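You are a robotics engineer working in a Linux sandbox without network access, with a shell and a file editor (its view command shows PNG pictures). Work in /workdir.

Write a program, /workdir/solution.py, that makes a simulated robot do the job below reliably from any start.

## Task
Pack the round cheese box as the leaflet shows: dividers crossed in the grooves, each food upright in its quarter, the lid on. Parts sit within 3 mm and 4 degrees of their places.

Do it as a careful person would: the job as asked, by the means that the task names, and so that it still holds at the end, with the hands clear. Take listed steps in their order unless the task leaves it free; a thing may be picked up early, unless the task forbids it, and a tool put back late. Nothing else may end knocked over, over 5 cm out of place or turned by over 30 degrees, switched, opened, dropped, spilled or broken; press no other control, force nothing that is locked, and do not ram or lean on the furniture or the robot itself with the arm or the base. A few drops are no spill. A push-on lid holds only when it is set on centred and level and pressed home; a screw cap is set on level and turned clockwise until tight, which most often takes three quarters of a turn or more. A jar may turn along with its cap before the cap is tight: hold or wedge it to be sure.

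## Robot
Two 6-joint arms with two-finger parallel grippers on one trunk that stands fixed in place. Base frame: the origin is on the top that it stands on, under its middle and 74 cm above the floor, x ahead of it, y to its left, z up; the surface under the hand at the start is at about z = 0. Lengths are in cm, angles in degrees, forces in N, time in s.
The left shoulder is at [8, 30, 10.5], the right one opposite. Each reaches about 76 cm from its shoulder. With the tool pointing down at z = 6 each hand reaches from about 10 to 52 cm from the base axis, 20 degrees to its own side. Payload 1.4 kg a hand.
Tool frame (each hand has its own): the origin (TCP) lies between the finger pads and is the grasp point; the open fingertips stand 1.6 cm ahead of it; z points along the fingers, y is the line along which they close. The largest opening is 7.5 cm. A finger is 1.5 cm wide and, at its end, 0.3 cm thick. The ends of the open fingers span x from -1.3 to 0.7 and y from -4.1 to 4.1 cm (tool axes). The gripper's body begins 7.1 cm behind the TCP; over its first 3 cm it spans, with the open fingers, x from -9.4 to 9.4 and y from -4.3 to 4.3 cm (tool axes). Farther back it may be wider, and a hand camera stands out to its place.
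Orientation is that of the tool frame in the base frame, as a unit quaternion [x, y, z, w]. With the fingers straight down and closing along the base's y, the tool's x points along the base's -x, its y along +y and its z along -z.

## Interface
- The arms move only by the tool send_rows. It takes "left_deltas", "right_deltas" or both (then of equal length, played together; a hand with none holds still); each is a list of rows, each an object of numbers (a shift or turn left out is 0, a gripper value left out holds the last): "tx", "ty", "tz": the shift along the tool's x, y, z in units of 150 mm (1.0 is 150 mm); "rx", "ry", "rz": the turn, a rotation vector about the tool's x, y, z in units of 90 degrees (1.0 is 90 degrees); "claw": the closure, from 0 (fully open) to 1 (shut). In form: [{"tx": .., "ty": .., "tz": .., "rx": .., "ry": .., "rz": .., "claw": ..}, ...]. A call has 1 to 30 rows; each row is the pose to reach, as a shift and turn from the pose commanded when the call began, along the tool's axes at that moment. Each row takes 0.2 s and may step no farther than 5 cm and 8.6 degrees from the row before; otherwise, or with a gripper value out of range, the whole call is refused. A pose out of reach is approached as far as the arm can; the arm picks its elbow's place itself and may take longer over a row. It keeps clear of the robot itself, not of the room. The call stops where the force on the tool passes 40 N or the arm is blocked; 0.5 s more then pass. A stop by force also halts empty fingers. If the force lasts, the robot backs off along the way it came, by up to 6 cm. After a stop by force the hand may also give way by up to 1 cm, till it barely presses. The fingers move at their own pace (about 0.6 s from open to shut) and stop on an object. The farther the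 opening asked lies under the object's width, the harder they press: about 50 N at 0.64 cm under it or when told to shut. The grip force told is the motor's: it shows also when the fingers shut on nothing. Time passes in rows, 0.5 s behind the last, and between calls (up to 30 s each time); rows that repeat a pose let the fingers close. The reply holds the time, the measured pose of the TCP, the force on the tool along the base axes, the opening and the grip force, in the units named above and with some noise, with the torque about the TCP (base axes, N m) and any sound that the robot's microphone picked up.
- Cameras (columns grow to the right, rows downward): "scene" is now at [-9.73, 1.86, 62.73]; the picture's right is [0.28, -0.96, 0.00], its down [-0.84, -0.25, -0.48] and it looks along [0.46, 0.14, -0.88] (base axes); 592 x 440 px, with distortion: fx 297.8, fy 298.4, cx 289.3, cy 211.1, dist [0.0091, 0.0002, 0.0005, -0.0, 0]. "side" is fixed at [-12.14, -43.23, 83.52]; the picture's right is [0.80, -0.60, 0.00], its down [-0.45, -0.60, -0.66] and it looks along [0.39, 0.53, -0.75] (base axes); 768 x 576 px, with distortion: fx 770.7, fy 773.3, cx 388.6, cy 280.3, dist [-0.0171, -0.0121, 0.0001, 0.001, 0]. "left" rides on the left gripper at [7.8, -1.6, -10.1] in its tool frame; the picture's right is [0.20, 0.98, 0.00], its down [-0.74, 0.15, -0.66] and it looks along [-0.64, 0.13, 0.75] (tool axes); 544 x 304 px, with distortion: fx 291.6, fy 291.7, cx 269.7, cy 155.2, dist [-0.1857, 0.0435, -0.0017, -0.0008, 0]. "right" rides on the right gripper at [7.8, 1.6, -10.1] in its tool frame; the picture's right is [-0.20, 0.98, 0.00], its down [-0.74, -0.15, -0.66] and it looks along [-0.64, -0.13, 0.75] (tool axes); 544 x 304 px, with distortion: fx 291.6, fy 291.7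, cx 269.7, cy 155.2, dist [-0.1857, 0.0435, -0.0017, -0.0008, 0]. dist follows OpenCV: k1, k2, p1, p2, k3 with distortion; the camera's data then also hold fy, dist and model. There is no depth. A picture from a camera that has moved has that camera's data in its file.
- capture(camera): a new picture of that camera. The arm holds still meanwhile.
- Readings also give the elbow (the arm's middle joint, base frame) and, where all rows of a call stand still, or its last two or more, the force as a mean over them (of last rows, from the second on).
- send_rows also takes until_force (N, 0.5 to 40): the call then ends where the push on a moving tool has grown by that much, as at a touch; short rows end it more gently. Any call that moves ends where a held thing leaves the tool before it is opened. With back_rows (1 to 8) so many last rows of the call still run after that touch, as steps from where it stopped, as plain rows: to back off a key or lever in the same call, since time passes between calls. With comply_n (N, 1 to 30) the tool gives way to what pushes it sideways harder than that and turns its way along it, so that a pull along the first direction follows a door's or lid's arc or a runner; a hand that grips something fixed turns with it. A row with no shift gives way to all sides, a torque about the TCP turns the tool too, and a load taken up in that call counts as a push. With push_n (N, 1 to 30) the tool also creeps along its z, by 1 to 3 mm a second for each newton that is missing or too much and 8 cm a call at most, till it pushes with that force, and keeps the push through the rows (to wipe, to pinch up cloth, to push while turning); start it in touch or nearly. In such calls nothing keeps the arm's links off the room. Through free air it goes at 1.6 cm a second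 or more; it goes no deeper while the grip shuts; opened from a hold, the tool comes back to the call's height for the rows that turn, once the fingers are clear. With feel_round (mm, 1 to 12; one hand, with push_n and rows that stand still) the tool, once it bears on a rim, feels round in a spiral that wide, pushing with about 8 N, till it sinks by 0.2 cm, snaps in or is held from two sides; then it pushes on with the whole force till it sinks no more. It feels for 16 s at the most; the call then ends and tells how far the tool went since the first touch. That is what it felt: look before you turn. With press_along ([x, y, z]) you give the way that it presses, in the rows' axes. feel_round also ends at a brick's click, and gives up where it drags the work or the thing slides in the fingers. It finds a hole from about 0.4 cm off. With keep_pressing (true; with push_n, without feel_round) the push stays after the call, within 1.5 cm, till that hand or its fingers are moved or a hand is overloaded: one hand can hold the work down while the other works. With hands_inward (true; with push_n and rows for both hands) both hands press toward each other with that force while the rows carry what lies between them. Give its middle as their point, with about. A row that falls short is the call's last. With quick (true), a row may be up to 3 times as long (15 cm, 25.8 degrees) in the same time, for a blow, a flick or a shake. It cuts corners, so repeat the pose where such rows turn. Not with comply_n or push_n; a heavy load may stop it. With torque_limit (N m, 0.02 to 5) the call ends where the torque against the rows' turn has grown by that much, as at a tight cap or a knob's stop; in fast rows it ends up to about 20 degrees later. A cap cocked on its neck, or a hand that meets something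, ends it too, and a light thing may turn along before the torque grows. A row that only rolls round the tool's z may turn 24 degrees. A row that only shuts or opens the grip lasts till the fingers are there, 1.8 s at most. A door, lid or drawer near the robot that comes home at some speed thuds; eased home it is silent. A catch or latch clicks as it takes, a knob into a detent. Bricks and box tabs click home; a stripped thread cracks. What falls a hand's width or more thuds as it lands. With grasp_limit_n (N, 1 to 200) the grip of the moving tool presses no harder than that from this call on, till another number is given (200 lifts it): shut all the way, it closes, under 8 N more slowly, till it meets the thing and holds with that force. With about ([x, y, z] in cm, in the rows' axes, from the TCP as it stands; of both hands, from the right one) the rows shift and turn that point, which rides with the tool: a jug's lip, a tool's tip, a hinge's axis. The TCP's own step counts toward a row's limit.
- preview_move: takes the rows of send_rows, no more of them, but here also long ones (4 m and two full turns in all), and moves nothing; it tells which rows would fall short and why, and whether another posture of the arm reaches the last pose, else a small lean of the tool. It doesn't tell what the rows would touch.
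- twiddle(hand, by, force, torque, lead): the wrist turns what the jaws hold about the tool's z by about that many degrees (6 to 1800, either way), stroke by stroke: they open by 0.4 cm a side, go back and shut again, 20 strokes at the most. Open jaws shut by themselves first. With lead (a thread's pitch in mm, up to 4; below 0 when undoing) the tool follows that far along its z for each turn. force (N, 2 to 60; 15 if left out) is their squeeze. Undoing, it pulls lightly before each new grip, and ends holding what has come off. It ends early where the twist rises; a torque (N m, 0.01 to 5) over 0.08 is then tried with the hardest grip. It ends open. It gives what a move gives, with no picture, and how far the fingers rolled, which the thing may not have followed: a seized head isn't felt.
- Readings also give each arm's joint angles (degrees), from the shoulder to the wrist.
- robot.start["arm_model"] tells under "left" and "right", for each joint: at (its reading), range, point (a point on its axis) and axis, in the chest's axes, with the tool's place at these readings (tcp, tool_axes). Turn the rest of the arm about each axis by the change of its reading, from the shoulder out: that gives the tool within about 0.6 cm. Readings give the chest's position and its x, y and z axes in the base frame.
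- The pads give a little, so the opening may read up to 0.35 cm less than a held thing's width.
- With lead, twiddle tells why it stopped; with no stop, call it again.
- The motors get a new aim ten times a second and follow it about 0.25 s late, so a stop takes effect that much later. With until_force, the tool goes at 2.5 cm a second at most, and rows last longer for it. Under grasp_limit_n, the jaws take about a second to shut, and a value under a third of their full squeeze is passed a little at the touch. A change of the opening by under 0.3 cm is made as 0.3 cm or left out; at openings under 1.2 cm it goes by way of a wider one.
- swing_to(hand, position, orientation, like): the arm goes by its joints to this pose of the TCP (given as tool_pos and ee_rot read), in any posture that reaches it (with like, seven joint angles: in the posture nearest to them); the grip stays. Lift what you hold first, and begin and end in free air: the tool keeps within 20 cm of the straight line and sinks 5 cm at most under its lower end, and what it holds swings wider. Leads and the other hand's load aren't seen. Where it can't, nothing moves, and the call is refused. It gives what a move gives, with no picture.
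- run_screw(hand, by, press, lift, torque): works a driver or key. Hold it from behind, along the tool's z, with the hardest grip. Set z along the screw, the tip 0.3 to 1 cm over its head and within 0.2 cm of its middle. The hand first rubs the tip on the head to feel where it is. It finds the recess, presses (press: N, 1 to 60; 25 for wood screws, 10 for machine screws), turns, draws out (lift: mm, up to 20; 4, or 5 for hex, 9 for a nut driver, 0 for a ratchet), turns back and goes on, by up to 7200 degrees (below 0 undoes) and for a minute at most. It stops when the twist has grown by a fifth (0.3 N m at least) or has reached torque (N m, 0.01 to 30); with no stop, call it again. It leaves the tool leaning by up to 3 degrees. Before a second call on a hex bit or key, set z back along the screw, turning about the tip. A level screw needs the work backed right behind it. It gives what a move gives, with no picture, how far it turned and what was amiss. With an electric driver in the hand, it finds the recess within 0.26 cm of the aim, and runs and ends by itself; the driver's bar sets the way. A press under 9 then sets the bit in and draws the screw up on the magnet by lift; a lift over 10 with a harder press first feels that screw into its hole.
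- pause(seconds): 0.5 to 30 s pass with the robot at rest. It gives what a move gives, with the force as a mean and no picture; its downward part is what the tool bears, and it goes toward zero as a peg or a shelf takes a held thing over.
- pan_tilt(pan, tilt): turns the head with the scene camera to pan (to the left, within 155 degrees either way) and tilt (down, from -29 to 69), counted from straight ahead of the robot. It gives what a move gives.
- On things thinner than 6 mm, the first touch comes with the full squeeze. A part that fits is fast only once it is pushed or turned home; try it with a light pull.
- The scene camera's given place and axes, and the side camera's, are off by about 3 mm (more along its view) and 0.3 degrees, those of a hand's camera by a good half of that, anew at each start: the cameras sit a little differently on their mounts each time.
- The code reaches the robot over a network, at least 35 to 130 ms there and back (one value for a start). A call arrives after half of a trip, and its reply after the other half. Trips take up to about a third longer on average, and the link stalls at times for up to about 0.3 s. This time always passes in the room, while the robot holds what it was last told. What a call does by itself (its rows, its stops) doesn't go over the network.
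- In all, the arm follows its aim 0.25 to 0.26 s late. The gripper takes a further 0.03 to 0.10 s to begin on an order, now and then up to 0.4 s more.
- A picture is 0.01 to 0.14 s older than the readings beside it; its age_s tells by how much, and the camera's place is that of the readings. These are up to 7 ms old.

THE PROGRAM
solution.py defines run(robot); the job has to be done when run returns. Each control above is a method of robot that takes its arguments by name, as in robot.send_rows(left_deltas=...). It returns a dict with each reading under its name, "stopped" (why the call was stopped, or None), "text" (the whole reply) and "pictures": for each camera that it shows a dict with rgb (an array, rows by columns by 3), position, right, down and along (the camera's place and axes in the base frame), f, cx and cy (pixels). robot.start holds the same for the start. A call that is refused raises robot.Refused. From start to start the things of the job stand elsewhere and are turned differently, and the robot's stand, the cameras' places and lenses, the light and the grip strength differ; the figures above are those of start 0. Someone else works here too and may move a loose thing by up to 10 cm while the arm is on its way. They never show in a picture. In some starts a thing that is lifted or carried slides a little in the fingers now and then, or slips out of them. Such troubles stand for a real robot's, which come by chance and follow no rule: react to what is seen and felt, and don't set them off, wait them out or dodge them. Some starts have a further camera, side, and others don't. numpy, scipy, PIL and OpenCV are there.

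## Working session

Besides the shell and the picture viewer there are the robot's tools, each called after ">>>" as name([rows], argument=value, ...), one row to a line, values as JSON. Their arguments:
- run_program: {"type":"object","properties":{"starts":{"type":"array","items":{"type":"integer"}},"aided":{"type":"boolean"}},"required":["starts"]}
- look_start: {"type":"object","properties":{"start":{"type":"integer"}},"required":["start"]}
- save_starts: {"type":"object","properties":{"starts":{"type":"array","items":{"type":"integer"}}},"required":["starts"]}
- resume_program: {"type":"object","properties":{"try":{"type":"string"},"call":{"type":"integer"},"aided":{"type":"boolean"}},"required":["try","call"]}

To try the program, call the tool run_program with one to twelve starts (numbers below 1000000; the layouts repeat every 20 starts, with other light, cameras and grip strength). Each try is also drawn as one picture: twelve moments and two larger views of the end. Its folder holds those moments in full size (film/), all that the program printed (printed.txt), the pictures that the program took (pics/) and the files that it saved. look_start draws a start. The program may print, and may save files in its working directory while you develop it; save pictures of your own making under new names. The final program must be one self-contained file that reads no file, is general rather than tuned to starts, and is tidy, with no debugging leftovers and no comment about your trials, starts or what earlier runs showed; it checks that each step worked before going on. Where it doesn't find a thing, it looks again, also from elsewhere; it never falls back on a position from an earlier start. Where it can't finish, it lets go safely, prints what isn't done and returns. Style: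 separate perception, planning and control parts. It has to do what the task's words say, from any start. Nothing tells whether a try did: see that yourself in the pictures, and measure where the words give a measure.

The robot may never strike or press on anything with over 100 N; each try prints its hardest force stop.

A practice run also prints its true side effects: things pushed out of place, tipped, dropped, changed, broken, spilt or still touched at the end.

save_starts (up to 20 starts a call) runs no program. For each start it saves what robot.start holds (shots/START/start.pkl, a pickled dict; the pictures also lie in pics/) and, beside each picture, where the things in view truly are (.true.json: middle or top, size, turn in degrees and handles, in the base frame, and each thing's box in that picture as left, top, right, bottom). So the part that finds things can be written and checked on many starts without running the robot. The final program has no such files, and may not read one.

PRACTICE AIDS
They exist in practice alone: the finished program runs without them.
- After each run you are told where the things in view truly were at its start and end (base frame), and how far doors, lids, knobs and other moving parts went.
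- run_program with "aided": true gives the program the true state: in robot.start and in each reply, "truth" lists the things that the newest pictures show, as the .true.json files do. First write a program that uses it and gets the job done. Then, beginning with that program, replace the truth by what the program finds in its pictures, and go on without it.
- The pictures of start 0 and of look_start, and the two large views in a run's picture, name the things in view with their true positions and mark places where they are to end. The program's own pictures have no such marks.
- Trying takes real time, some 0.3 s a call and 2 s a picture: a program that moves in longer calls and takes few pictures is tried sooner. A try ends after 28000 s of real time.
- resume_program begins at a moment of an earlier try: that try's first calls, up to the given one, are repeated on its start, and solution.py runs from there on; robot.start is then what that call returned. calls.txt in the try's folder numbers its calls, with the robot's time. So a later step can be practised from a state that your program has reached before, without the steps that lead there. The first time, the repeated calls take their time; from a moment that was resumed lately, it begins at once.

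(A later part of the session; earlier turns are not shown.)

>>> run_program(starts=[260,261,262,263,264,265,266,267,268,269])

```text
start 260: the program ran to its end; ended at 623 s after 297 calls; force stops 0; side effects: none; picture: runs/037_start260/film.png
truly, at the start (base frame, cm): round cheese box middle [28.3, 14.6, 2.8], turned -62.0 degrees; notched divider middle [35.5, -11.7, 2.6], turned -90.0 degrees; notched divider middle [40.0, -11.7, 2.6], turned -90.0 degrees; waxed cheddar truckle middle [19.3, -16.6, 2.3], turned -90.0 degrees; cracker stack middle [19.3, -6.6, 2.5], turned -90.0 degrees; herb goat cheese middle [28.0, -16.6, 2.2], turned -90.0 degrees; fig chutney jar middle [28.0, -6.6, 2.6], turned -90.0 degrees; round box lid middle [29.3, 42.5, 2.4], turned -91.0 degrees; lid tray middle [29.3, 42.5, 0.6], turned -91.0 degrees; picnic cheese box leaflet middle [56.8, 14.6, 13.3], turned -93.0 degrees; picnic tray middle [28.8, -11.6, 1.0], turned -90.0 degrees
truly, at the end (base frame, cm): round cheese box middle [21.9, 13.9, 2.8], turned -61.0 degrees; notched divider middle [21.9, 14.0, 2.7], turned -61.0 degrees; notched divider middle [21.9, 14.0, 2.7], turned -151.0 degrees; waxed cheddar truckle middle [26.2, 12.7, 2.4], turned -34.0 degrees; cracker stack middle [23.1, 18.4, 2.6], turned -133.0 degrees; herb goat cheese middle [17.5, 15.2, 2.3], turned -43.0 degrees; fig chutney jar middle [20.7, 9.6, 2.7], turned -61.0 degrees; round box lid middle [21.9, 14.0, 6.4], turned -164.0 degrees; green napkin middle [17.9, 84.6, 2.0], its own corners [[8.5, 80.9, 0.1], [13.8, 91.7, 0.1], [15.7, 88.2, 2.9], [27.3, 74.1, 0.1]], 25% lying open; picnic tray middle [28.8, -11.6, 1.0], turned -90.0 degrees
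Setback: the box has been moved
Setback: the left hand was stopped: stopped in row 7 (left hand): the held thing left the tool; the commanded pose is now the measured one
Setback: the right hand was stopped: stopped in row 8 (right hand): the held thing left the tool; the commanded pose is now the measured one

start 261: the program ran to its end; ended at 519 s after 229 calls; force stops 0; side effects: none; picture: runs/037_start261/film.png
truly, at the start (base frame, cm): round cheese box middle [31.4, 9.9, 2.8], turned -83.0 degrees; notched divider middle [39.0, -14.5, 2.6], turned -74.0 degrees; notched divider middle [43.3, -13.3, 2.6], turned -74.0 degrees; waxed cheddar truckle middle [24.9, -23.9, 2.3], turned -74.0 degrees; cracker stack middle [22.1, -14.3, 2.5], turned -74.0 degrees; herb goat cheese middle [33.2, -21.4, 2.2], turned -74.0 degrees; fig chutney jar middle [30.4, -11.8, 2.6], turned -74.0 degrees; round box lid middle [34.7, 37.0, 2.4], turned -89.0 degrees; lid tray middle [34.7, 37.0, 0.6], turned -89.0 degrees; picnic tray middle [32.6, -16.4, 1.0], turned -74.0 degrees; picnic cheese box leaflet middle [61.4, 10.8, 13.3], turned -93.0 degrees
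truly, at the end (base frame, cm): round cheese box middle [31.4, 10.0, 2.8], turned -83.0 degrees; notched divider middle [31.4, 10.0, 2.7], turned -83.0 degrees; notched divider middle [31.4, 10.0, 2.7], turned 7.0 degrees; waxed cheddar truckle middle [35.0, 7.2, 2.4], turned -56.0 degrees; cracker stack middle [34.2, 13.6, 2.6], turned -32.0 degrees; herb goat cheese middle [27.8, 12.8, 2.3], turned -1.0 degrees; fig chutney jar middle [28.5, 6.5, 2.7], turned -55.0 degrees; round box lid middle [31.4, 9.9, 6.4], turned -144.0 degrees; picnic tray middle [32.6, -16.4, 1.0], turned -74.0 degrees; green napkin middle [22.9, 79.6, 2.0], its own corners [[13.5, 75.9, 0.1], [18.8, 86.7, 0.1], [20.7, 83.2, 2.9], [32.3, 69.1, 0.1]], 25% lying open

start 262: the program ran to its end; ended at 505 s after 229 calls; force stops 0; side effects: none; picture: runs/037_start262/film.png
truly, at the start (base frame, cm): round cheese box middle [27.7, 15.6, 2.8], turned -87.0 degrees; notched divider middle [35.5, -12.6, 2.6], turned -89.0 degrees; notched divider middle [40.0, -12.5, 2.6], turned -89.0 degrees; waxed cheddar truckle middle [19.4, -17.8, 2.3], turned -89.0 degrees; cracker stack middle [19.3, -7.8, 2.5], turned -89.0 degrees; herb goat cheese middle [28.1, -17.7, 2.2], turned -89.0 degrees; fig chutney jar middle [28.0, -7.7, 2.6], turned -89.0 degrees; round box lid middle [28.6, 40.5, 2.4], turned -93.0 degrees; lid tray middle [28.6, 40.5, 0.6], turned -93.0 degrees; picnic cheese box leaflet middle [54.8, 13.1, 13.3], turned -91.0 degrees; picnic tray middle [28.8, -12.6, 1.0], turned -89.0 degrees
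truly, at the end (base frame, cm): round cheese box middle [27.7, 15.6, 2.8], turned -87.0 degrees; notched divider middle [27.7, 15.6, 2.7], turned -87.0 degrees; notched divider middle [27.8, 15.6, 2.7], turned 3.0 degrees; waxed cheddar truckle middle [31.1, 12.5, 2.4], turned -7.0 degrees; cracker stack middle [30.8, 19.0, 2.6], turned 29.0 degrees; herb goat cheese middle [24.2, 18.6, 2.3], turned -36.0 degrees; fig chutney jar middle [24.7, 12.2, 2.7], turned -87.0 degrees; round box lid middle [27.7, 15.7, 6.4], turned -151.0 degrees; green napkin middle [17.9, 84.6, 2.0], its own corners [[8.5, 80.9, 0.1], [13.8, 91.7, 0.1], [15.7, 88.2, 2.9], [27.3, 74.1, 0.1]], 25% lying open; picnic tray middle [28.8, -12.6, 1.0], turned -89.0 degrees

start 263: the program ran to its end; ended at 519 s after 253 calls; force stops 0; side effects: none; picture: runs/037_start263/film.png
truly, at the start (base frame, cm): round cheese box middle [30.7, 10.2, 2.8], turned -94.0 degrees; notched divider middle [39.7, -17.1, 2.6], turned -91.0 degrees; notched divider middle [44.2, -17.2, 2.6], turned -91.0 degrees; waxed cheddar truckle middle [23.4, -21.8, 2.3], turned -91.0 degrees; cracker stack middle [23.6, -11.8, 2.5], turned -91.0 degrees; herb goat cheese middle [32.1, -22.0, 2.2], turned -91.0 degrees; fig chutney jar middle [32.3, -12.0, 2.6], turned -91.0 degrees; round box lid middle [33.1, 34.8, 2.4], turned -88.0 degrees; lid tray middle [33.1, 34.8, 0.6], turned -88.0 degrees; picnic tray middle [33.0, -17.0, 1.0], turned -91.0 degrees; picnic cheese box leaflet middle [59.8, 11.6, 13.3], turned -90.0 degrees
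truly, at the end (base frame, cm): round cheese box middle [30.7, 10.2, 2.8], turned -94.0 degrees; notched divider middle [30.7, 10.2, 2.7], turned -94.0 degrees; notched divider middle [30.8, 10.3, 2.7], turned 176.0 degrees; waxed cheddar truckle middle [33.6, 6.8, 2.4], turned -83.0 degrees; cracker stack middle [34.2, 13.3, 2.6], turned 15.0 degrees; herb goat cheese middle [27.7, 13.7, 2.3], turned -29.0 degrees; fig chutney jar middle [27.2, 7.3, 2.7], turned -86.0 degrees; round box lid middle [30.7, 10.4, 6.4], turned -138.0 degrees; picnic tray middle [33.0, -17.0, 1.0], turned -91.0 degrees; green napkin middle [22.9, 79.6, 2.0], its own corners [[13.5, 75.9, 0.1], [18.8, 86.7, 0.1], [20.7, 83.2, 2.9], [32.3, 69.1, 0.1]], 25% lying open

start 264: the program ran to its end; ended at 475 s after 229 calls; force stops 0; side effects: none; picture: runs/037_start264/film.png
truly, at the start (base frame, cm): round cheese box middle [27.4, 16.6, 2.8], turned -97.0 degrees; notched divider middle [34.2, -12.2, 2.6], turned -93.0 degrees; notched divider middle [38.7, -12.4, 2.6], turned -93.0 degrees; waxed cheddar truckle middle [17.7, -16.4, 2.3], turned -93.0 degrees; cracker stack middle [18.2, -6.5, 2.5], turned -93.0 degrees; herb goat cheese middle [26.4, -16.9, 2.2], turned -93.0 degrees; fig chutney jar middle [26.9, -6.9, 2.6], turned -93.0 degrees; round box lid middle [28.0, 41.8, 2.4], turned -89.0 degrees; lid tray middle [28.0, 41.8, 0.6], turned -89.0 degrees; picnic cheese box leaflet middle [55.9, 14.3, 13.3], turned -92.0 degrees; picnic tray middle [27.5, -11.9, 1.0], turned -93.0 degrees
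truly, at the end (base frame, cm): round cheese box middle [27.4, 16.6, 2.8], turned -97.0 degrees; notched divider middle [27.5, 16.5, 2.7], turned -97.0 degrees; notched divider middle [27.5, 16.5, 2.7], turned -7.0 degrees; waxed cheddar truckle middle [30.3, 12.9, 2.4], turned -67.0 degrees; cracker stack middle [31.1, 19.3, 2.6], turned 14.0 degrees; herb goat cheese middle [24.6, 20.3, 2.3], turned -80.0 degrees; fig chutney jar middle [23.7, 13.8, 2.7], turned -101.0 degrees; round box lid middle [27.4, 16.6, 6.4], turned -143.0 degrees; green napkin middle [17.9, 84.6, 2.0], its own corners [[8.5, 80.9, 0.1], [13.8, 91.7, 0.1], [15.7, 88.2, 2.9], [27.3, 74.1, 0.1]], 25% lying open; picnic tray middle [27.5, -11.9, 1.0], turned -93.0 degrees

start 265: the program ran to its end; ended at 535 s after 242 calls; force stops 0; side effects: none; picture: runs/037_start265/film.png
truly, at the start (base frame, cm): round cheese box middle [33.3, 9.4, 2.8], turned -100.0 degrees; notched divider middle [40.2, -14.5, 2.6], turned -85.0 degrees; notched divider middle [44.6, -14.1, 2.6], turned -85.0 degrees; waxed cheddar truckle middle [24.4, -20.8, 2.3], turned -85.0 degrees; cracker stack middle [23.6, -10.8, 2.5], turned -85.0 degrees; herb goat cheese middle [33.1, -20.1, 2.2], turned -85.0 degrees; fig chutney jar middle [32.3, -10.1, 2.6], turned -85.0 degrees; round box lid middle [33.3, 36.2, 2.4], turned -95.0 degrees; lid tray middle [33.3, 36.2, 0.6], turned -95.0 degrees; picnic tray middle [33.5, -15.0, 1.0], turned -85.0 degrees; picnic cheese box leaflet middle [61.9, 10.2, 13.3], turned -91.0 degrees
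truly, at the end (base frame, cm): round cheese box middle [30.9, 14.3, 2.8], turned -99.0 degrees; notched divider middle [31.0, 14.3, 2.7], turned -99.0 degrees; notched divider middle [30.9, 14.2, 2.7], turned -9.0 degrees; waxed cheddar truckle middle [33.5, 10.5, 2.4], turned 21.0 degrees; cracker stack middle [34.6, 16.9, 2.6], turned 14.0 degrees; herb goat cheese middle [28.1, 17.9, 2.3], turned -31.0 degrees; fig chutney jar middle [27.2, 11.6, 2.7], turned -87.0 degrees; round box lid middle [30.8, 14.3, 6.4], turned -136.0 degrees; picnic tray middle [33.5, -15.0, 1.0], turned -85.0 degrees; green napkin middle [22.9, 79.6, 2.0], its own corners [[13.5, 75.9, 0.1], [18.8, 86.7, 0.1], [20.7, 83.2, 2.9], [32.3, 69.1, 0.1]], 25% lying open
Setback: the box has been moved

start 266: the program ran to its end; ended at 534 s after 245 calls; force stops 0; side effects: none; picture: runs/037_start266/film.png
truly, at the start (base frame, cm): round cheese box middle [30.4, 9.6, 2.8], turned -90.0 degrees; notched divider middle [39.9, -16.2, 2.6], turned -90.0 degrees; notched divider middle [44.4, -16.2, 2.6], turned -90.0 degrees; waxed cheddar truckle middle [23.7, -21.4, 2.3], turned -90.0 degrees; cracker stack middle [23.6, -11.4, 2.5], turned -90.0 degrees; herb goat cheese middle [32.4, -21.3, 2.2], turned -90.0 degrees; fig chutney jar middle [32.3, -11.3, 2.6], turned -90.0 degrees; round box lid middle [33.1, 34.3, 2.4], turned -84.0 degrees; lid tray middle [33.1, 34.3, 0.6], turned -84.0 degrees; picnic tray middle [33.2, -16.3, 1.0], turned -90.0 degrees; picnic cheese box leaflet middle [60.6, 10.1, 13.3], turned -93.0 degrees
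truly, at the end (base frame, cm): round cheese box middle [30.4, 9.6, 2.8], turned -90.0 degrees; notched divider middle [30.4, 9.6, 2.7], turned -90.0 degrees; notched divider middle [30.5, 9.7, 2.7], turned -179.0 degrees; waxed cheddar truckle middle [33.8, 6.4, 2.4], turned -88.0 degrees; cracker stack middle [33.7, 12.9, 2.6], turned 21.0 degrees; herb goat cheese middle [27.1, 12.9, 2.3], turned -30.0 degrees; fig chutney jar middle [27.1, 6.4, 2.7], turned -71.0 degrees; round box lid middle [30.5, 9.6, 6.4], turned -135.0 degrees; picnic tray middle [33.2, -16.3, 1.0], turned -90.0 degrees; green napkin middle [22.9, 79.6, 2.0], its own corners [[13.5, 75.9, 0.1], [18.8, 86.7, 0.1], [20.7, 83.2, 2.9], [32.3, 69.1, 0.1]], 25% lying open
Setback: the jar has been moved

start 267: the program ran to its end; ended at 420 s after 218 calls; force stops 0; side effects: none; picture: runs/037_start267/film.png
truly, at the start (base frame, cm): round cheese box middle [27.7, 30.7, 2.8], turned -101.0 degrees; notched divider middle [34.2, 6.4, 2.6], turned -92.0 degrees; notched divider middle [38.7, 6.3, 2.6], turned -92.0 degrees; waxed cheddar truckle middle [17.9, 1.9, 2.3], turned -92.0 degrees; cracker stack middle [18.1, 11.9, 2.5], turned -92.0 degrees; herb goat cheese middle [26.5, 1.6, 2.2], turned -92.0 degrees; fig chutney jar middle [26.8, 11.6, 2.6], turned -92.0 degrees; round box lid middle [29.0, 54.7, 2.4], turned -86.0 degrees; picnic cheese box leaflet middle [54.7, 27.9, 13.3], turned -91.0 degrees; picnic tray middle [27.5, 6.6, 1.0], turned -92.0 degrees; lid tray middle [29.0, 54.7, 0.6], turned -86.0 degrees
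truly, at the end (base frame, cm): round cheese box middle [27.8, 30.7, 2.8], turned -101.0 degrees; notched divider middle [27.8, 30.7, 2.7], turned 79.0 degrees; notched divider middle [27.8, 30.6, 2.7], turned -11.0 degrees; waxed cheddar truckle middle [30.4, 26.9, 2.4], turned -83.0 degrees; cracker stack middle [31.5, 33.2, 2.6], turned 2.0 degrees; herb goat cheese middle [25.2, 34.5, 2.3], turned -92.0 degrees; fig chutney jar middle [24.0, 28.0, 2.7], turned -17.0 degrees; round box lid middle [27.7, 30.6, 6.4], turned -127.0 degrees; lid tray middle [29.0, 54.7, 0.6], turned -86.0 degrees; green napkin middle [17.9, 99.6, 2.0], its own corners [[8.5, 95.9, 0.1], [13.8, 106.7, 0.1], [15.7, 103.2, 2.9], [27.3, 89.1, 0.1]], 25% lying open

start 268: the program ran to its end; ended at 502 s after 237 calls; force stops 0; side effects: none; picture: runs/037_start268/film.png
truly, at the start (base frame, cm): round cheese box middle [30.8, 10.0, 2.8], turned -81.0 degrees; notched divider middle [39.5, -17.8, 2.6], turned -92.0 degrees; notched divider middle [44.0, -18.0, 2.6], turned -92.0 degrees; waxed cheddar truckle middle [23.1, -22.1, 2.3], turned -92.0 degrees; cracker stack middle [23.5, -12.1, 2.5], turned -92.0 degrees; herb goat cheese middle [31.8, -22.5, 2.2], turned -92.0 degrees; fig chutney jar middle [32.2, -12.5, 2.6], turned -92.0 degrees; round box lid middle [33.3, 36.3, 2.4], turned -100.0 degrees; lid tray middle [33.3, 36.3, 0.6], turned -100.0 degrees; picnic tray middle [32.8, -17.5, 1.0], turned -92.0 degrees; picnic cheese box leaflet middle [60.4, 10.6, 13.3], turned -87.0 degrees
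truly, at the end (base frame, cm): round cheese box middle [30.7, 10.1, 2.8], turned -81.0 degrees; notched divider middle [30.7, 10.2, 2.7], turned -81.0 degrees; notched divider middle [30.7, 10.1, 2.7], turned -171.0 degrees; waxed cheddar truckle middle [34.4, 7.5, 2.4], turned -70.0 degrees; cracker stack middle [33.4, 13.8, 2.6], turned 30.0 degrees; herb goat cheese middle [27.0, 12.8, 2.3], turned -15.0 degrees; fig chutney jar middle [28.1, 6.4, 2.7], turned -72.0 degrees; round box lid middle [30.7, 10.2, 6.4], turned -151.0 degrees; picnic tray middle [32.8, -17.5, 1.0], turned -92.0 degrees; green napkin middle [22.9, 79.6, 2.0], its own corners [[13.5, 75.9, 0.1], [18.8, 86.7, 0.1], [20.7, 83.2, 2.9], [32.3, 69.1, 0.1]], 25% lying open

start 269: the program ran to its end; ended at 473 s after 227 calls; force stops 0; side effects: none; picture: runs/037_start269/film.png
truly, at the start (base frame, cm): round cheese box middle [31.6, 11.7, 2.8], turned -99.0 degrees; notched divider middle [40.0, -18.6, 2.6], turned -99.0 degrees; notched divider middle [44.5, -19.2, 2.6], turned -99.0 degrees; waxed cheddar truckle middle [23.3, -21.1, 2.3], turned -99.0 degrees; cracker stack middle [24.7, -11.2, 2.5], turned -99.0 degrees; herb goat cheese middle [31.9, -22.4, 2.2], turned -99.0 degrees; fig chutney jar middle [33.3, -12.5, 2.6], turned -99.0 degrees; round box lid middle [33.9, 35.0, 2.4], turned -89.0 degrees; lid tray middle [33.9, 35.0, 0.6], turned -89.0 degrees; picnic tray middle [33.4, -17.6, 1.0], turned -99.0 degrees; picnic cheese box leaflet middle [59.1, 10.0, 13.3], turned -90.0 degrees
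truly, at the end (base frame, cm): round cheese box middle [31.5, 11.7, 2.8], turned -100.0 degrees; notched divider middle [31.4, 11.8, 2.7], turned -100.0 degrees; notched divider middle [31.4, 11.8, 2.7], turned 170.0 degrees; waxed cheddar truckle middle [34.0, 8.0, 2.4], turned -12.0 degrees; cracker stack middle [35.2, 14.3, 2.6], turned 2.0 degrees; herb goat cheese middle [28.8, 15.5, 2.3], turned -40.0 degrees; fig chutney jar middle [27.7, 9.1, 2.7], turned -97.0 degrees; round box lid middle [31.5, 11.7, 6.4], turned -136.0 degrees; picnic tray middle [33.4, -17.6, 1.0], turned -99.0 degrees; green napkin middle [22.9, 79.6, 2.0], its own corners [[13.5, 75.9, 0.1], [18.8, 86.7, 0.1], [20.7, 83.2, 2.9], [32.3, 69.1, 0.1]], 25% lying open
```

```bash
cd /workdir/dev; cat chk.py | head -30; cat <<E | python chk.py
260 21.9 13.9 -61 21.9 14.0 -61 21.9 14.0 -151 26.2 12.7 23.1 18.4 17.5 15.2 20.7 9.6 21.9 14.0
261 31.4 10.0 -83 31.4 10.0 -83 31.4 10.0 7 35.0 7.2 34.2 13.6 27.8 12.8 28.5 6.5 31.4 9.9
262 27.7 15.6 -87 27.7 15.6 -87 27.8 15.6 3 31.1 12.5 30.8 19.0 24.2 18.6 24.7 12.2 27.7 15.7
263 30.7 10.2 -94 30.7 10.2 -94 30.8 10.3 176 33.6 6.8 34.2 13.3 27.7 13.7 27.2 7.3 30.7 10.4
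264 27.4 16.6 -97 27.5 16.5 -97 27.5 16.5 -7 30.3 12.9 31.1 19.3 24.6 20.3 23.7 13.8 27.4 16.6
265 30.9 14.3 -99 31.0 14.3 -99 30.9 14.2 -9 33.5 10.5 34.6 16.9 28.1 17.9 27.2 11.6 30.8 14.3
266 30.4 9.6 -90 30.4 9.6 -90 30.5 9.7 -179 33.8 6.4 33.7 12.9 27.1 12.9 27.1 6.4 30.5 9.6
267 27.8 30.7 -101 27.8 30.7 79 27.8 30.6 -11 30.4 26.9 31.5 33.2 25.2 34.5 24.0 28.0 27.7 30.6
268 30.7 10.1 -81 30.7 10.2 -81 30.7 10.1 -171 34.4 7.5 33.4 13.8 27.0 12.8 28.1 6.4 30.7 10.2
269 31.5 11.7 -100 31.4 11.8 -100 31.4 11.8 170 34.0 8.0 35.2 14.3 28.8 15.5 27.7 9.1 31.5 11.7
E
```

```text
"stdin rows: start, box x y yaw, A x y yaw, B x y yaw, cheddar, crackers, goat, jar, lid (x y each)"
import sys,numpy as np
for l in sys.stdin:
    v=list(map(float,l.split()));b=np.array(v[1:3]);a=np.radians(v[3]);R=np.array([[np.cos(a),-np.sin(a)],[np.sin(a),np.cos(a)]])
    P=np.array([v[4:6],v[7:9],*np.reshape(v[10:],(-1,2))]);seat=3.25*np.array([(0,0),(0,0),(1,1),(-1,1),(-1,-1),(1,-1),(0,0)])
    d=np.linalg.norm((P-b)@R-seat,axis=1)
    print(int(v[0]),'mm:',' '.join('%s %.1f'%(n,10*x) for n,x in zip('A B ch cr go ja lid'.split(),d)),'deg',(v[6]-v[3]+90)%180-90,(v[9]-v[3])%180-90,'OK' if d.max()<=.3 else 'OFF')
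260 mm: A 1.0 B 1.0 ch 1.4 cr 1.1 go 0.4 ja 1.4 lid 1.0 deg 0.0 0.0 OK
261 mm: A 0.0 B 0.0 ch 0.4 cr 0.4 go 0.4 ja 1.4 lid 1.0 deg 0.0 0.0 OK
262 mm: A 0.0 B 1.0 ch 0.3 cr 0.3 go 1.1 ja 0.8 lid 1.0 deg 0.0 0.0 OK
263 mm: A 0.0 B 1.4 ch 1.3 cr 0.9 go 0.3 ja 1.2 lid 2.0 deg 0.0 0.0 OK
264 mm: A 1.4 B 1.4 ch 1.1 cr 1.5 go 0.8 ja 0.8 lid 0.0 deg 0.0 0.0 OK
265 mm: A 1.0 B 1.0 ch 1.3 cr 1.0 go 1.5 ja 0.2 lid 1.0 deg 0.0 0.0 OK
266 mm: A 0.0 B 1.4 ch 1.6 cr 0.7 go 0.7 ja 0.7 lid 1.0 deg 0.0 1.0 OK
267 mm: A 0.0 B 1.0 ch 0.3 cr 1.3 go 0.3 ja 1.3 lid 1.4 deg 0.0 0.0 OK
268 mm: A 1.0 B 0.0 ch 1.0 cr 0.2 go 0.2 ja 1.0 lid 1.0 deg 0.0 0.0 OK
269 mm: A 1.4 B 1.4 ch 1.5 cr 0.7 go 0.7 ja 0.5 lid 0.0 deg 0.0 0.0 OK
```

View /workdir/runs/037_start260/film.png

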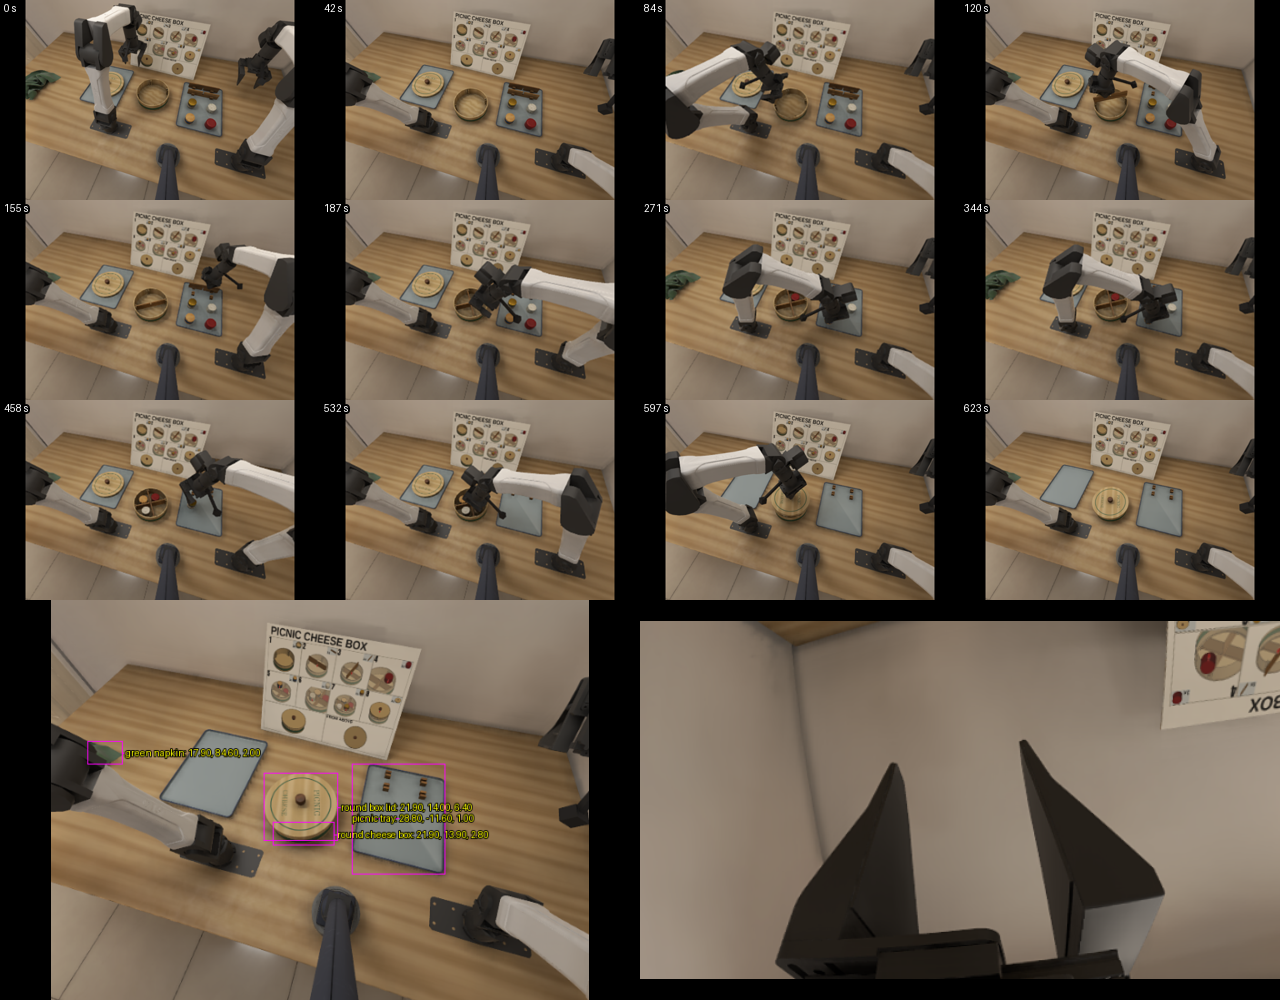

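```bash
cd /workdir; cat src/p0_geometry.py src/p1_models.py | head -420
```

```text
"""Pack the round cheese box: two crossed dividers, four foods, then the lid.

The file has these parts:
  geometry    poses and rotations
  models      the shapes of the arms and of the things
  perception  edge fits in the pictures, fused into one belief about things and arm errors
  planning    grips, viewpoints and routes that are in reach and clear of everything
  control     moving one arm and its fingers
  job         the steps of the leaflet, each checked, and recovery from setbacks

Lengths are in cm, angles in degrees, forces in N. Poses are 4 x 4 matrices, or stacks of them.
"""
from collections import namedtuple
from contextlib import contextmanager, suppress
from copy import copy
from itertools import product

import cv2
import numpy as np
from scipy.spatial.transform import Rotation

HANDS = ("left", "right")


class Setback(Exception):
    """A step did not work out; the job looks around again and retries."""


class NoRoute(Setback):
    """A move was not begun, since something is in the way."""


# ======================================================================================
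# Geometry
# ======================================================================================

X, Y, Z = np.eye(3)


def unit(v):
    return v / (np.linalg.norm(v, axis=-1, keepdims=True) + 1e-12)


def dot(a, b):
    return (a * b).sum(-1)


def wrap(angle, period=360):
    return (angle + period / 2) % period - period / 2


def heading(v):
    return np.degrees(np.arctan2(v[..., 1], v[..., 0]))


def level(angle):
    """The level unit vector with this heading."""
    a = np.radians(angle)
    return np.stack([np.cos(a), np.sin(a), np.zeros_like(a)], -1)


def rotation(vector):
    vector = np.asarray(vector, float)
    matrices = Rotation.from_rotvec(vector.reshape(-1, 3), degrees=True).as_matrix()
    return matrices.reshape(vector.shape[:-1] + (3, 3))


def about(axis, angle):
    return rotation(np.multiply.outer(angle, axis))


def pose(R=np.eye(3), p=(0, 0, 0)):
    R, p = np.asarray(R, float), np.asarray(p, float)
    T = np.zeros(np.broadcast_shapes(R.shape[:-2], p.shape[:-1]) + (4, 4))
    T[..., :3, :3], T[..., :3, 3], T[..., 3, 3] = R, p, 1
    return T


def invert(T):
    R = np.swapaxes(T[..., :3, :3], -1, -2)
    return pose(R, -dot(R, T[..., None, :3, 3]))


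def apply(T, points):
    return points @ np.swapaxes(T[..., :3, :3], -1, -2) + T[..., None, :3, 3]


def twist(x):
    """The pose given by a shift and a rotation vector."""
    return pose(rotation(x[..., 3:]), x[..., :3])


def untwist(T):
    turn = Rotation.from_matrix(T[..., :3, :3].reshape(-1, 3, 3)).as_rotvec(degrees=True)
    return np.concatenate([T[..., :3, 3], turn.reshape(T.shape[:-2] + (3,))], -1)


def raised(T, height):
    return pose(p=np.multiply.outer(height, Z)) @ T


def tilt_of(T):
    return np.degrees(np.arccos(np.clip(T[2, 2], -1, 1)))


def grid(*axes):
    """All combinations of the values, as one array per axis."""
    return [a.ravel() for a in np.meshgrid(*axes, indexing="ij")]


FINGERS_DOWN = np.diag([-1.0, 1.0, -1.0])


def tool_pose(p, yaw, pitch, roll=0.0):
    """The hand's camera looks towards yaw; a positive pitch points the fingers that way too."""
    return pose(about(Z, yaw) @ about(-Y, pitch) @ about(X, roll) @ FINGERS_DOWN, p)


def tool_angles(T):
    R = T[..., :3, :3] @ FINGERS_DOWN
    return (heading(R[..., 0]), np.degrees(np.arcsin(R[..., 2, 0])),
            np.degrees(np.arctan2(R[..., 2, 1], R[..., 2, 2])))


def read_tool(reply, hand):
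    return pose(Rotation.from_quat(reply[hand + "_ee_rot"]).as_matrix(), reply[hand + "_tool_pos"])


def read_camera(picture):
    axes = np.array([picture["right"], picture["down"], picture["along"]]).T
    return pose(Rotation.from_matrix(axes).as_matrix(), picture["position"])


# ======================================================================================
# Models: the arms
# ======================================================================================

MAX_OPENING = 7.5
NO_POINTS = np.zeros((0, 3))
TIP = 1.6 * Z
# Cross sections of a finger in the tool frame: z, x of its back, x of its front, thickness.
FINGER = np.array([(1.6, 0.6, -0.5, 0.3), (-0.9, 0.75, -3.1, 0.8), (-3.0, 0.85, -5.8, 1.6),
                   (-5.5, 0.85, -9.0, 2.3), (-9.0, 0.85, -9.0, 2.3)])
PALM = np.array([(x, y, z) for x in (0.7, -3, -6, -9.5) for y in (-3.7, 0, 3.7) for z in (-7, -9.5)])


def ball_gap(centres, radii, other_centres, other_radii):
    gaps = np.linalg.norm(centres[..., :, None, :] - other_centres[..., None, :, :], axis=-1)
    return (gaps - radii[:, None] - other_radii).min((-1, -2))


def finger_section(z):
    return (np.interp(z, FINGER[::-1, 0], FINGER[::-1, k]) for k in (1, 2, 3))


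def finger_corners(z, opening):
    """Corners of both fingers' cross sections at the heights z, indexed [finger, height, corner]."""
    back, front, thick = finger_section(z)
    return np.array([[(x, side * (opening / 2 + y), z) for x in (back, front) for y in (0 * z, thick)]
                     for side in (-1, 1)]).transpose(0, 3, 1, 2)


def finger_edges(opening):
    return finger_corners(np.r_[np.arange(1.6, -4, -0.25), -4.5, -5.5], opening).reshape(-1, 3)


def finger_distance(points, opening):
    """Signed distance from the fingers, of points in the tool frame."""
    x, y, z = np.moveaxis(points, -1, 0)
    back, front, thick = finger_section(z)
    out = np.abs(y) - opening / 2
    return np.maximum.reduce([x - back, 0.7 * (front - x), -out, out - thick, z - TIP[2]])


class Linkage:
    """Closed-form kinematics of one arm: a turning base, three pitch joints, a side and a roll joint."""

    MIN_BEND, MAX_SIDE = 22, 68  # these keep it away from its singular postures
    UPPER_ARM = slice(0, 6)  # of the chain of links

    def __init__(self, start, hand):
        model, used = start["arm_model"][hand], [0, 1, 3, 4, 5, 6]
        points = np.array(model["point"])[used] + start["chest position"]
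        axes = np.array(model["axis"])[used]
        tool = pose(np.array(model["tool_axes"]).T, np.add(model["tcp"], start["chest position"]))
        wrist = points[5] + axes[5] * dot(points[4] - points[5], axes[5])
        self.wrist = apply(invert(tool), wrist[None])[0]
        self.base = points[0] * (1, 1, 0)
        self.shoulder = np.linalg.norm((points[1] - points[0])[:2]), points[1, 2]
        self.lengths = np.linalg.norm(np.diff([*points[1:4], wrist], axis=0), axis=1)
        self.limits = np.array(model["range"])[used]
        self.limits[1:4] += (self.solve(tool)[0] - np.array(model["at"])[used])[1:4, None]
        self.limits[0] = -120, 120
        self.limits[2, 0] = self.MIN_BEND
        self.limits[4] = -self.MAX_SIDE, self.MAX_SIDE
        self.mount = invert(read_tool(start, hand)) @ read_camera(start["pictures"][hand])

    def solve(self, T):
        """Joint angles, a point on each joint's axis, and the axes, for the tool pose T."""
        upper, fore, short = self.lengths
        wrist = T[..., :3, :3] @ self.wrist + T[..., :3, 3]
        out = unit((wrist - self.base) * (1, 1, 0))
        across, fingers = np.cross(Z, out), T[..., :3, 2]
        down = unit(fingers - across * dot(fingers, across)[..., None])
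        side_axis = np.cross(down, across)
        shoulder = self.base + out * self.shoulder[0] + Z * self.shoulder[1]
        knuckle = wrist - short * down
        span = np.linalg.norm(knuckle - shoulder, axis=-1)
        bend = np.arccos(np.clip((span ** 2 - upper ** 2 - fore ** 2) / (2 * upper * fore), -1, 1))
        lean = (np.arctan2(dot(knuckle - shoulder, out), (knuckle - shoulder)[..., 2])
                - np.arctan2(fore * np.sin(bend), upper + fore * np.cos(bend)))
        elbow = shoulder + upper * (out * np.sin(lean)[..., None] + Z * np.cos(lean)[..., None])
        dip = np.pi - np.arctan2(dot(down, out), -down[..., 2])
        angles = np.stack([np.arctan2(out[..., 1], out[..., 0]), lean, bend, dip - lean - bend,
                           np.arcsin(dot(fingers, across)),
                           np.arctan2(dot(side_axis, T[..., :3, 1]), -dot(side_axis, T[..., :3, 0]))], -1)
        points = np.stack(np.broadcast_arrays(self.base, shoulder, elbow, knuckle, wrist, wrist), -2)
        axes = np.stack(np.broadcast_arrays(Z, across, across, across, side_axis, fingers), -2)
        return np.degrees(angles), points, axes

    def slack(self, T):
        """Degrees left to the nearest joint limit; negative when T is out of reach."""
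        angles = self.solve(T)[0]
        return np.minimum(angles - self.limits[:, 0], self.limits[:, 1] - angles).min(-1)

    def turned(self, T, angles):
        """The tool pose T after each joint has turned by its angle."""
        _, points, axes = self.solve(T)
        for joint in range(5, -1, -1):
            R = rotation(axes[..., joint, :] * angles[..., joint, None])
            T = pose(R, points[..., joint, :] - dot(R, points[..., None, joint, :])) @ T
        return T

    def gravity(self, T):
        """Rough torque (N m) of the arm's weight about each joint."""
        _, points, axes = self.solve(T)
        _, shoulder, elbow, knuckle = np.moveaxis(points, -2, 0)[:4]
        hand = T[..., :3, :3] @ (self.wrist + 4.6 * Z) + T[..., :3, 3]
        loads = [((shoulder + elbow) / 2, 0.8, 1), (elbow, 0.5, 1), ((elbow + knuckle) / 2, 0.6, 2),
                 (knuckle, 0.4, 2), (hand, 0.9, 5)]
        return sum(dot(axes, np.cross(centre[..., None, :] - points, -0.0981 * mass * Z)) * (np.arange(6) <= joint)
                   for centre, mass, joint in loads)

    def links(self, T):
        """Centres and radii of a chain of balls that covers the arm up to its wrist and the motor beside that."""
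        _, points, axes = self.solve(T)
        chain = [(points[..., 0, :] + 6 * Z, 5.5)]
        for a, b, count, radius in ((1, 2, 5, 4.8), (2, 3, 5, 4.5), (3, 4, 2, 4.0)):
            chain += [(points[..., a, :] + (points[..., b, :] - points[..., a, :]) * k / count, radius)
                      for k in range(count)]
        chain += [(points[..., 4, :] + out * axes[..., 4, :], 4.0) for out in (0, 7)]
        return np.stack([c for c, _ in chain], -2), np.array([r for _, r in chain])

    def housing(self, T):
        """Balls that cover the hand's motor, its camera and its palm."""
        camera = self.mount[:3, 3]
        centres = np.vstack([self.wrist + 5.5 * Z, camera * (0.4, 0.5, 1.1), camera, PALM])
        return apply(T, centres), np.r_[3.5, 2.0, 2.3, np.full(len(PALM), 0.8)]

    def self_gap(self, T):
        """From the hand to its own shoulder and upper arm; the robot won't go where this is negative."""
        (centres, radii), (hand, sizes) = self.links(T), self.housing(T)
        return ball_gap(hand, sizes + 0.4 * (sizes > 1), centres[..., self.UPPER_ARM, :], radii[self.UPPER_ARM])

    def balls(self, T, fingers=NO_POINTS):
        """The links and the housing, and these points on the fingers."""
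        centres, radii = zip(self.links(T), self.housing(T), (apply(T, fingers), np.zeros(len(fingers))))
        return np.concatenate(centres, -2), np.concatenate(radii)


# ======================================================================================
# Models: the things
# ======================================================================================
# A thing's frame has its origin under its middle, z up. Colours are "tones": the logarithms of
# brightness, of red over green and of green over blue, less those of the wooden table.
# An edge is a row of: point, tangent, a direction across it, and the way the tone changes in
# that direction (zero if it may change in any way).
# A patch is a row of: point, tone, tolerance.

ANY, BRIGHTER, GREENER, YELLOWER = np.array([(0, 0, 0), (1, 0, 0), (-0.45, -0.89, 0), (0.5, 0.4, 0.77)])
WOOD = (0.0, 0.0, 0.0, 0.4, 0.06, 0.09)
TRAY_FLOOR = 0.4


def edges_along(points, tangents, across, change):
    return np.hstack(np.broadcast_arrays(points, tangents, np.array(across, float), change))


def line_edges(a, b, count, across, change):
    a, b = np.array(a, float), np.array(b, float)
    return edges_along(a + np.outer((np.arange(count) + 0.5) / count, b - a), unit(b - a), across, change)


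def spokes(count):
    return level(np.linspace(0, 360, 2 * count, endpoint=False)[1::2])


def ring_edges(out, radius, z, across, change):
    return edges_along(out * radius + z * Z, np.cross(Z, out), across, change)


def facing(out, eye, radius):
    """The spokes on the side of a cylinder that the eye sees squarely."""
    return out[out @ eye > radius + 0.2 * np.hypot(*eye[:2])]


def drum_edges(eye, radius, low, high, fillet, count=40, top=True, foot=True):
    """The outline of a cylinder round z with rounded rims."""
    out, rows = spokes(count), []
    far = out @ eye < radius
    for z, way, wanted in ((high - fillet, Z, top), (low + fillet, -Z, foot)):
        if wanted:
            arc = out[far == (way @ (eye - z * Z) > 0)]
            core, tangent = arc * (radius - fillet) + z * Z, np.cross(Z, arc)
            normal = unit(np.cross(tangent, eye - core))
            normal *= np.sign(dot(normal, arc + way))[:, None]
            rows.append(edges_along(core + fillet * normal, tangent, normal, ANY))
    distance = np.hypot(*eye[:2])
    if distance > radius + 1:
        for side in level(heading(eye) + np.array([-1, 1]) * np.degrees(np.arccos(radius / distance))):
            rows.append(line_edges(side * radius + (low + fillet) * Z, side * radius + (high - fillet) * Z,
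                                   max(2, round(2 * (high - low))), side, ANY))
    return np.vstack(rows)


def patches_at(points, colour, light=0.0):
    """light is how much more they face the ceiling than they do when the thing stands upright."""
    rows = np.hstack([points, np.tile(colour, (len(points), 1))])
    rows[:, 3] += 0.35 * light
    return rows


def block_distance(points, centre, half):
    gap = np.abs(points - centre) - half
    return np.linalg.norm(np.maximum(gap, 0), axis=-1) + np.minimum(gap.max(-1), 0)


def drum_distance(points, radius, low, high, bore=None):
    r = np.hypot(points[..., 0], points[..., 1])
    radial = r - radius if bore is None else np.maximum(r - radius, bore - r)
    axial = np.maximum(low - points[..., 2], points[..., 2] - high)
    return np.hypot(np.maximum(radial, 0), np.maximum(axial, 0)) + np.minimum(np.maximum(radial, axial), 0)


def tips_at(points, yaw, pitch, roll=0.0):
    """Tool poses with the fingertips at the points."""
    return tool_pose(points, yaw, pitch, roll) @ pose(p=-TIP)


# A way to rest: the thing's pose over a spot on the ground, and the turns about the vertical that
# are worth trying, as seen from a camera.
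Posture = namedtuple("Posture", "pose yaws")


class Thing:
    """A shape that can be found in pictures and kept clear of."""

    name = ""
    radius = height = 0.0
    symmetry = 0  # the least turn about z that leaves it unchanged; 0 for a round thing

    def postures(self):
        """The upright one comes first."""
        yaws = {0: [0.0], 180: np.arange(-84.0, 90, 6), 360: np.arange(-44.0, 45, 4)}[self.symmetry]
        return [Posture(np.eye(4), yaws)]

    def edges(self, eye):
        """The edges that show from the eye, which is given in the thing's frame."""
        raise NotImplementedError

    def patches(self, eye):
        """Spots of known colour that show from the eye."""
        raise NotImplementedError

    def looks(self, eye, up):
        """Its edges and patches, when the direction up in its frame points at the ceiling."""
        return self.edges(eye), self.patches(eye)

    def distance(self, points):
        """Signed distance from the thing's surface."""
        return drum_distance(points, self.radius, 0, self.height)

    def hull(self):
        """Points round its underside and its top."""
        return np.vstack([spokes(16) * self.radius + z * Z for z in (0, self.height)])

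    def middle(self, T):
        return T[..., :3, 3] + self.height / 2 * T[..., :3, 2]

    def wobble(self):
        """Shifts and turns about its middle that each move its outline by about 1 cm."""
        arms = np.cross(np.eye(3)[:, None], self.hull() - self.height / 2 * Z)
        return np.r_[1, 1, 1, np.degrees(0.9 / np.linalg.norm(arms, axis=-1).max(1))]


class Box(Thing):
    name, radius, height = "box", 8.7, 5.6
    bore, floor, rib_radius, rib_top = 8.33, 0.5, 7.54, 4.8
    band = (-0.8, -0.38, -0.04, 0.5, 0.22, 0.18)

    def __init__(self):
        self.grooves_known = False
        self.filled = set()  # headings of the pairs of grooves that hold a divider

    def shows_inside(self, eye, edges):
        points = edges[:, :3]
        at_rim = points + (eye - points) * ((self.height - points[:, 2]) / (eye[2] - points[:, 2]))[:, None]
        return edges[np.hypot(at_rim[:, 0], at_rim[:, 1]) < self.bore - 0.2]

    def groove_edges(self, eye):
        """The ribs beside the empty grooves, and the tops of the dividers in the others."""
        rows = [np.zeros((0, 12))]
        for yaw in (0, 90, 180, 270):
            out = level(yaw)
            for side in (np.cross(Z, out), np.cross(out, Z)):
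                if yaw % 180 in self.filled:
                    top = side * Divider.width / 2 + (self.floor + Divider.height) * Z
                    rows.append(line_edges(top + 0.8 * out, top + 7.4 * out, 14, -side,
                                           BRIGHTER if side @ eye > 1 else ANY))
                elif out @ eye < 5.5:
```

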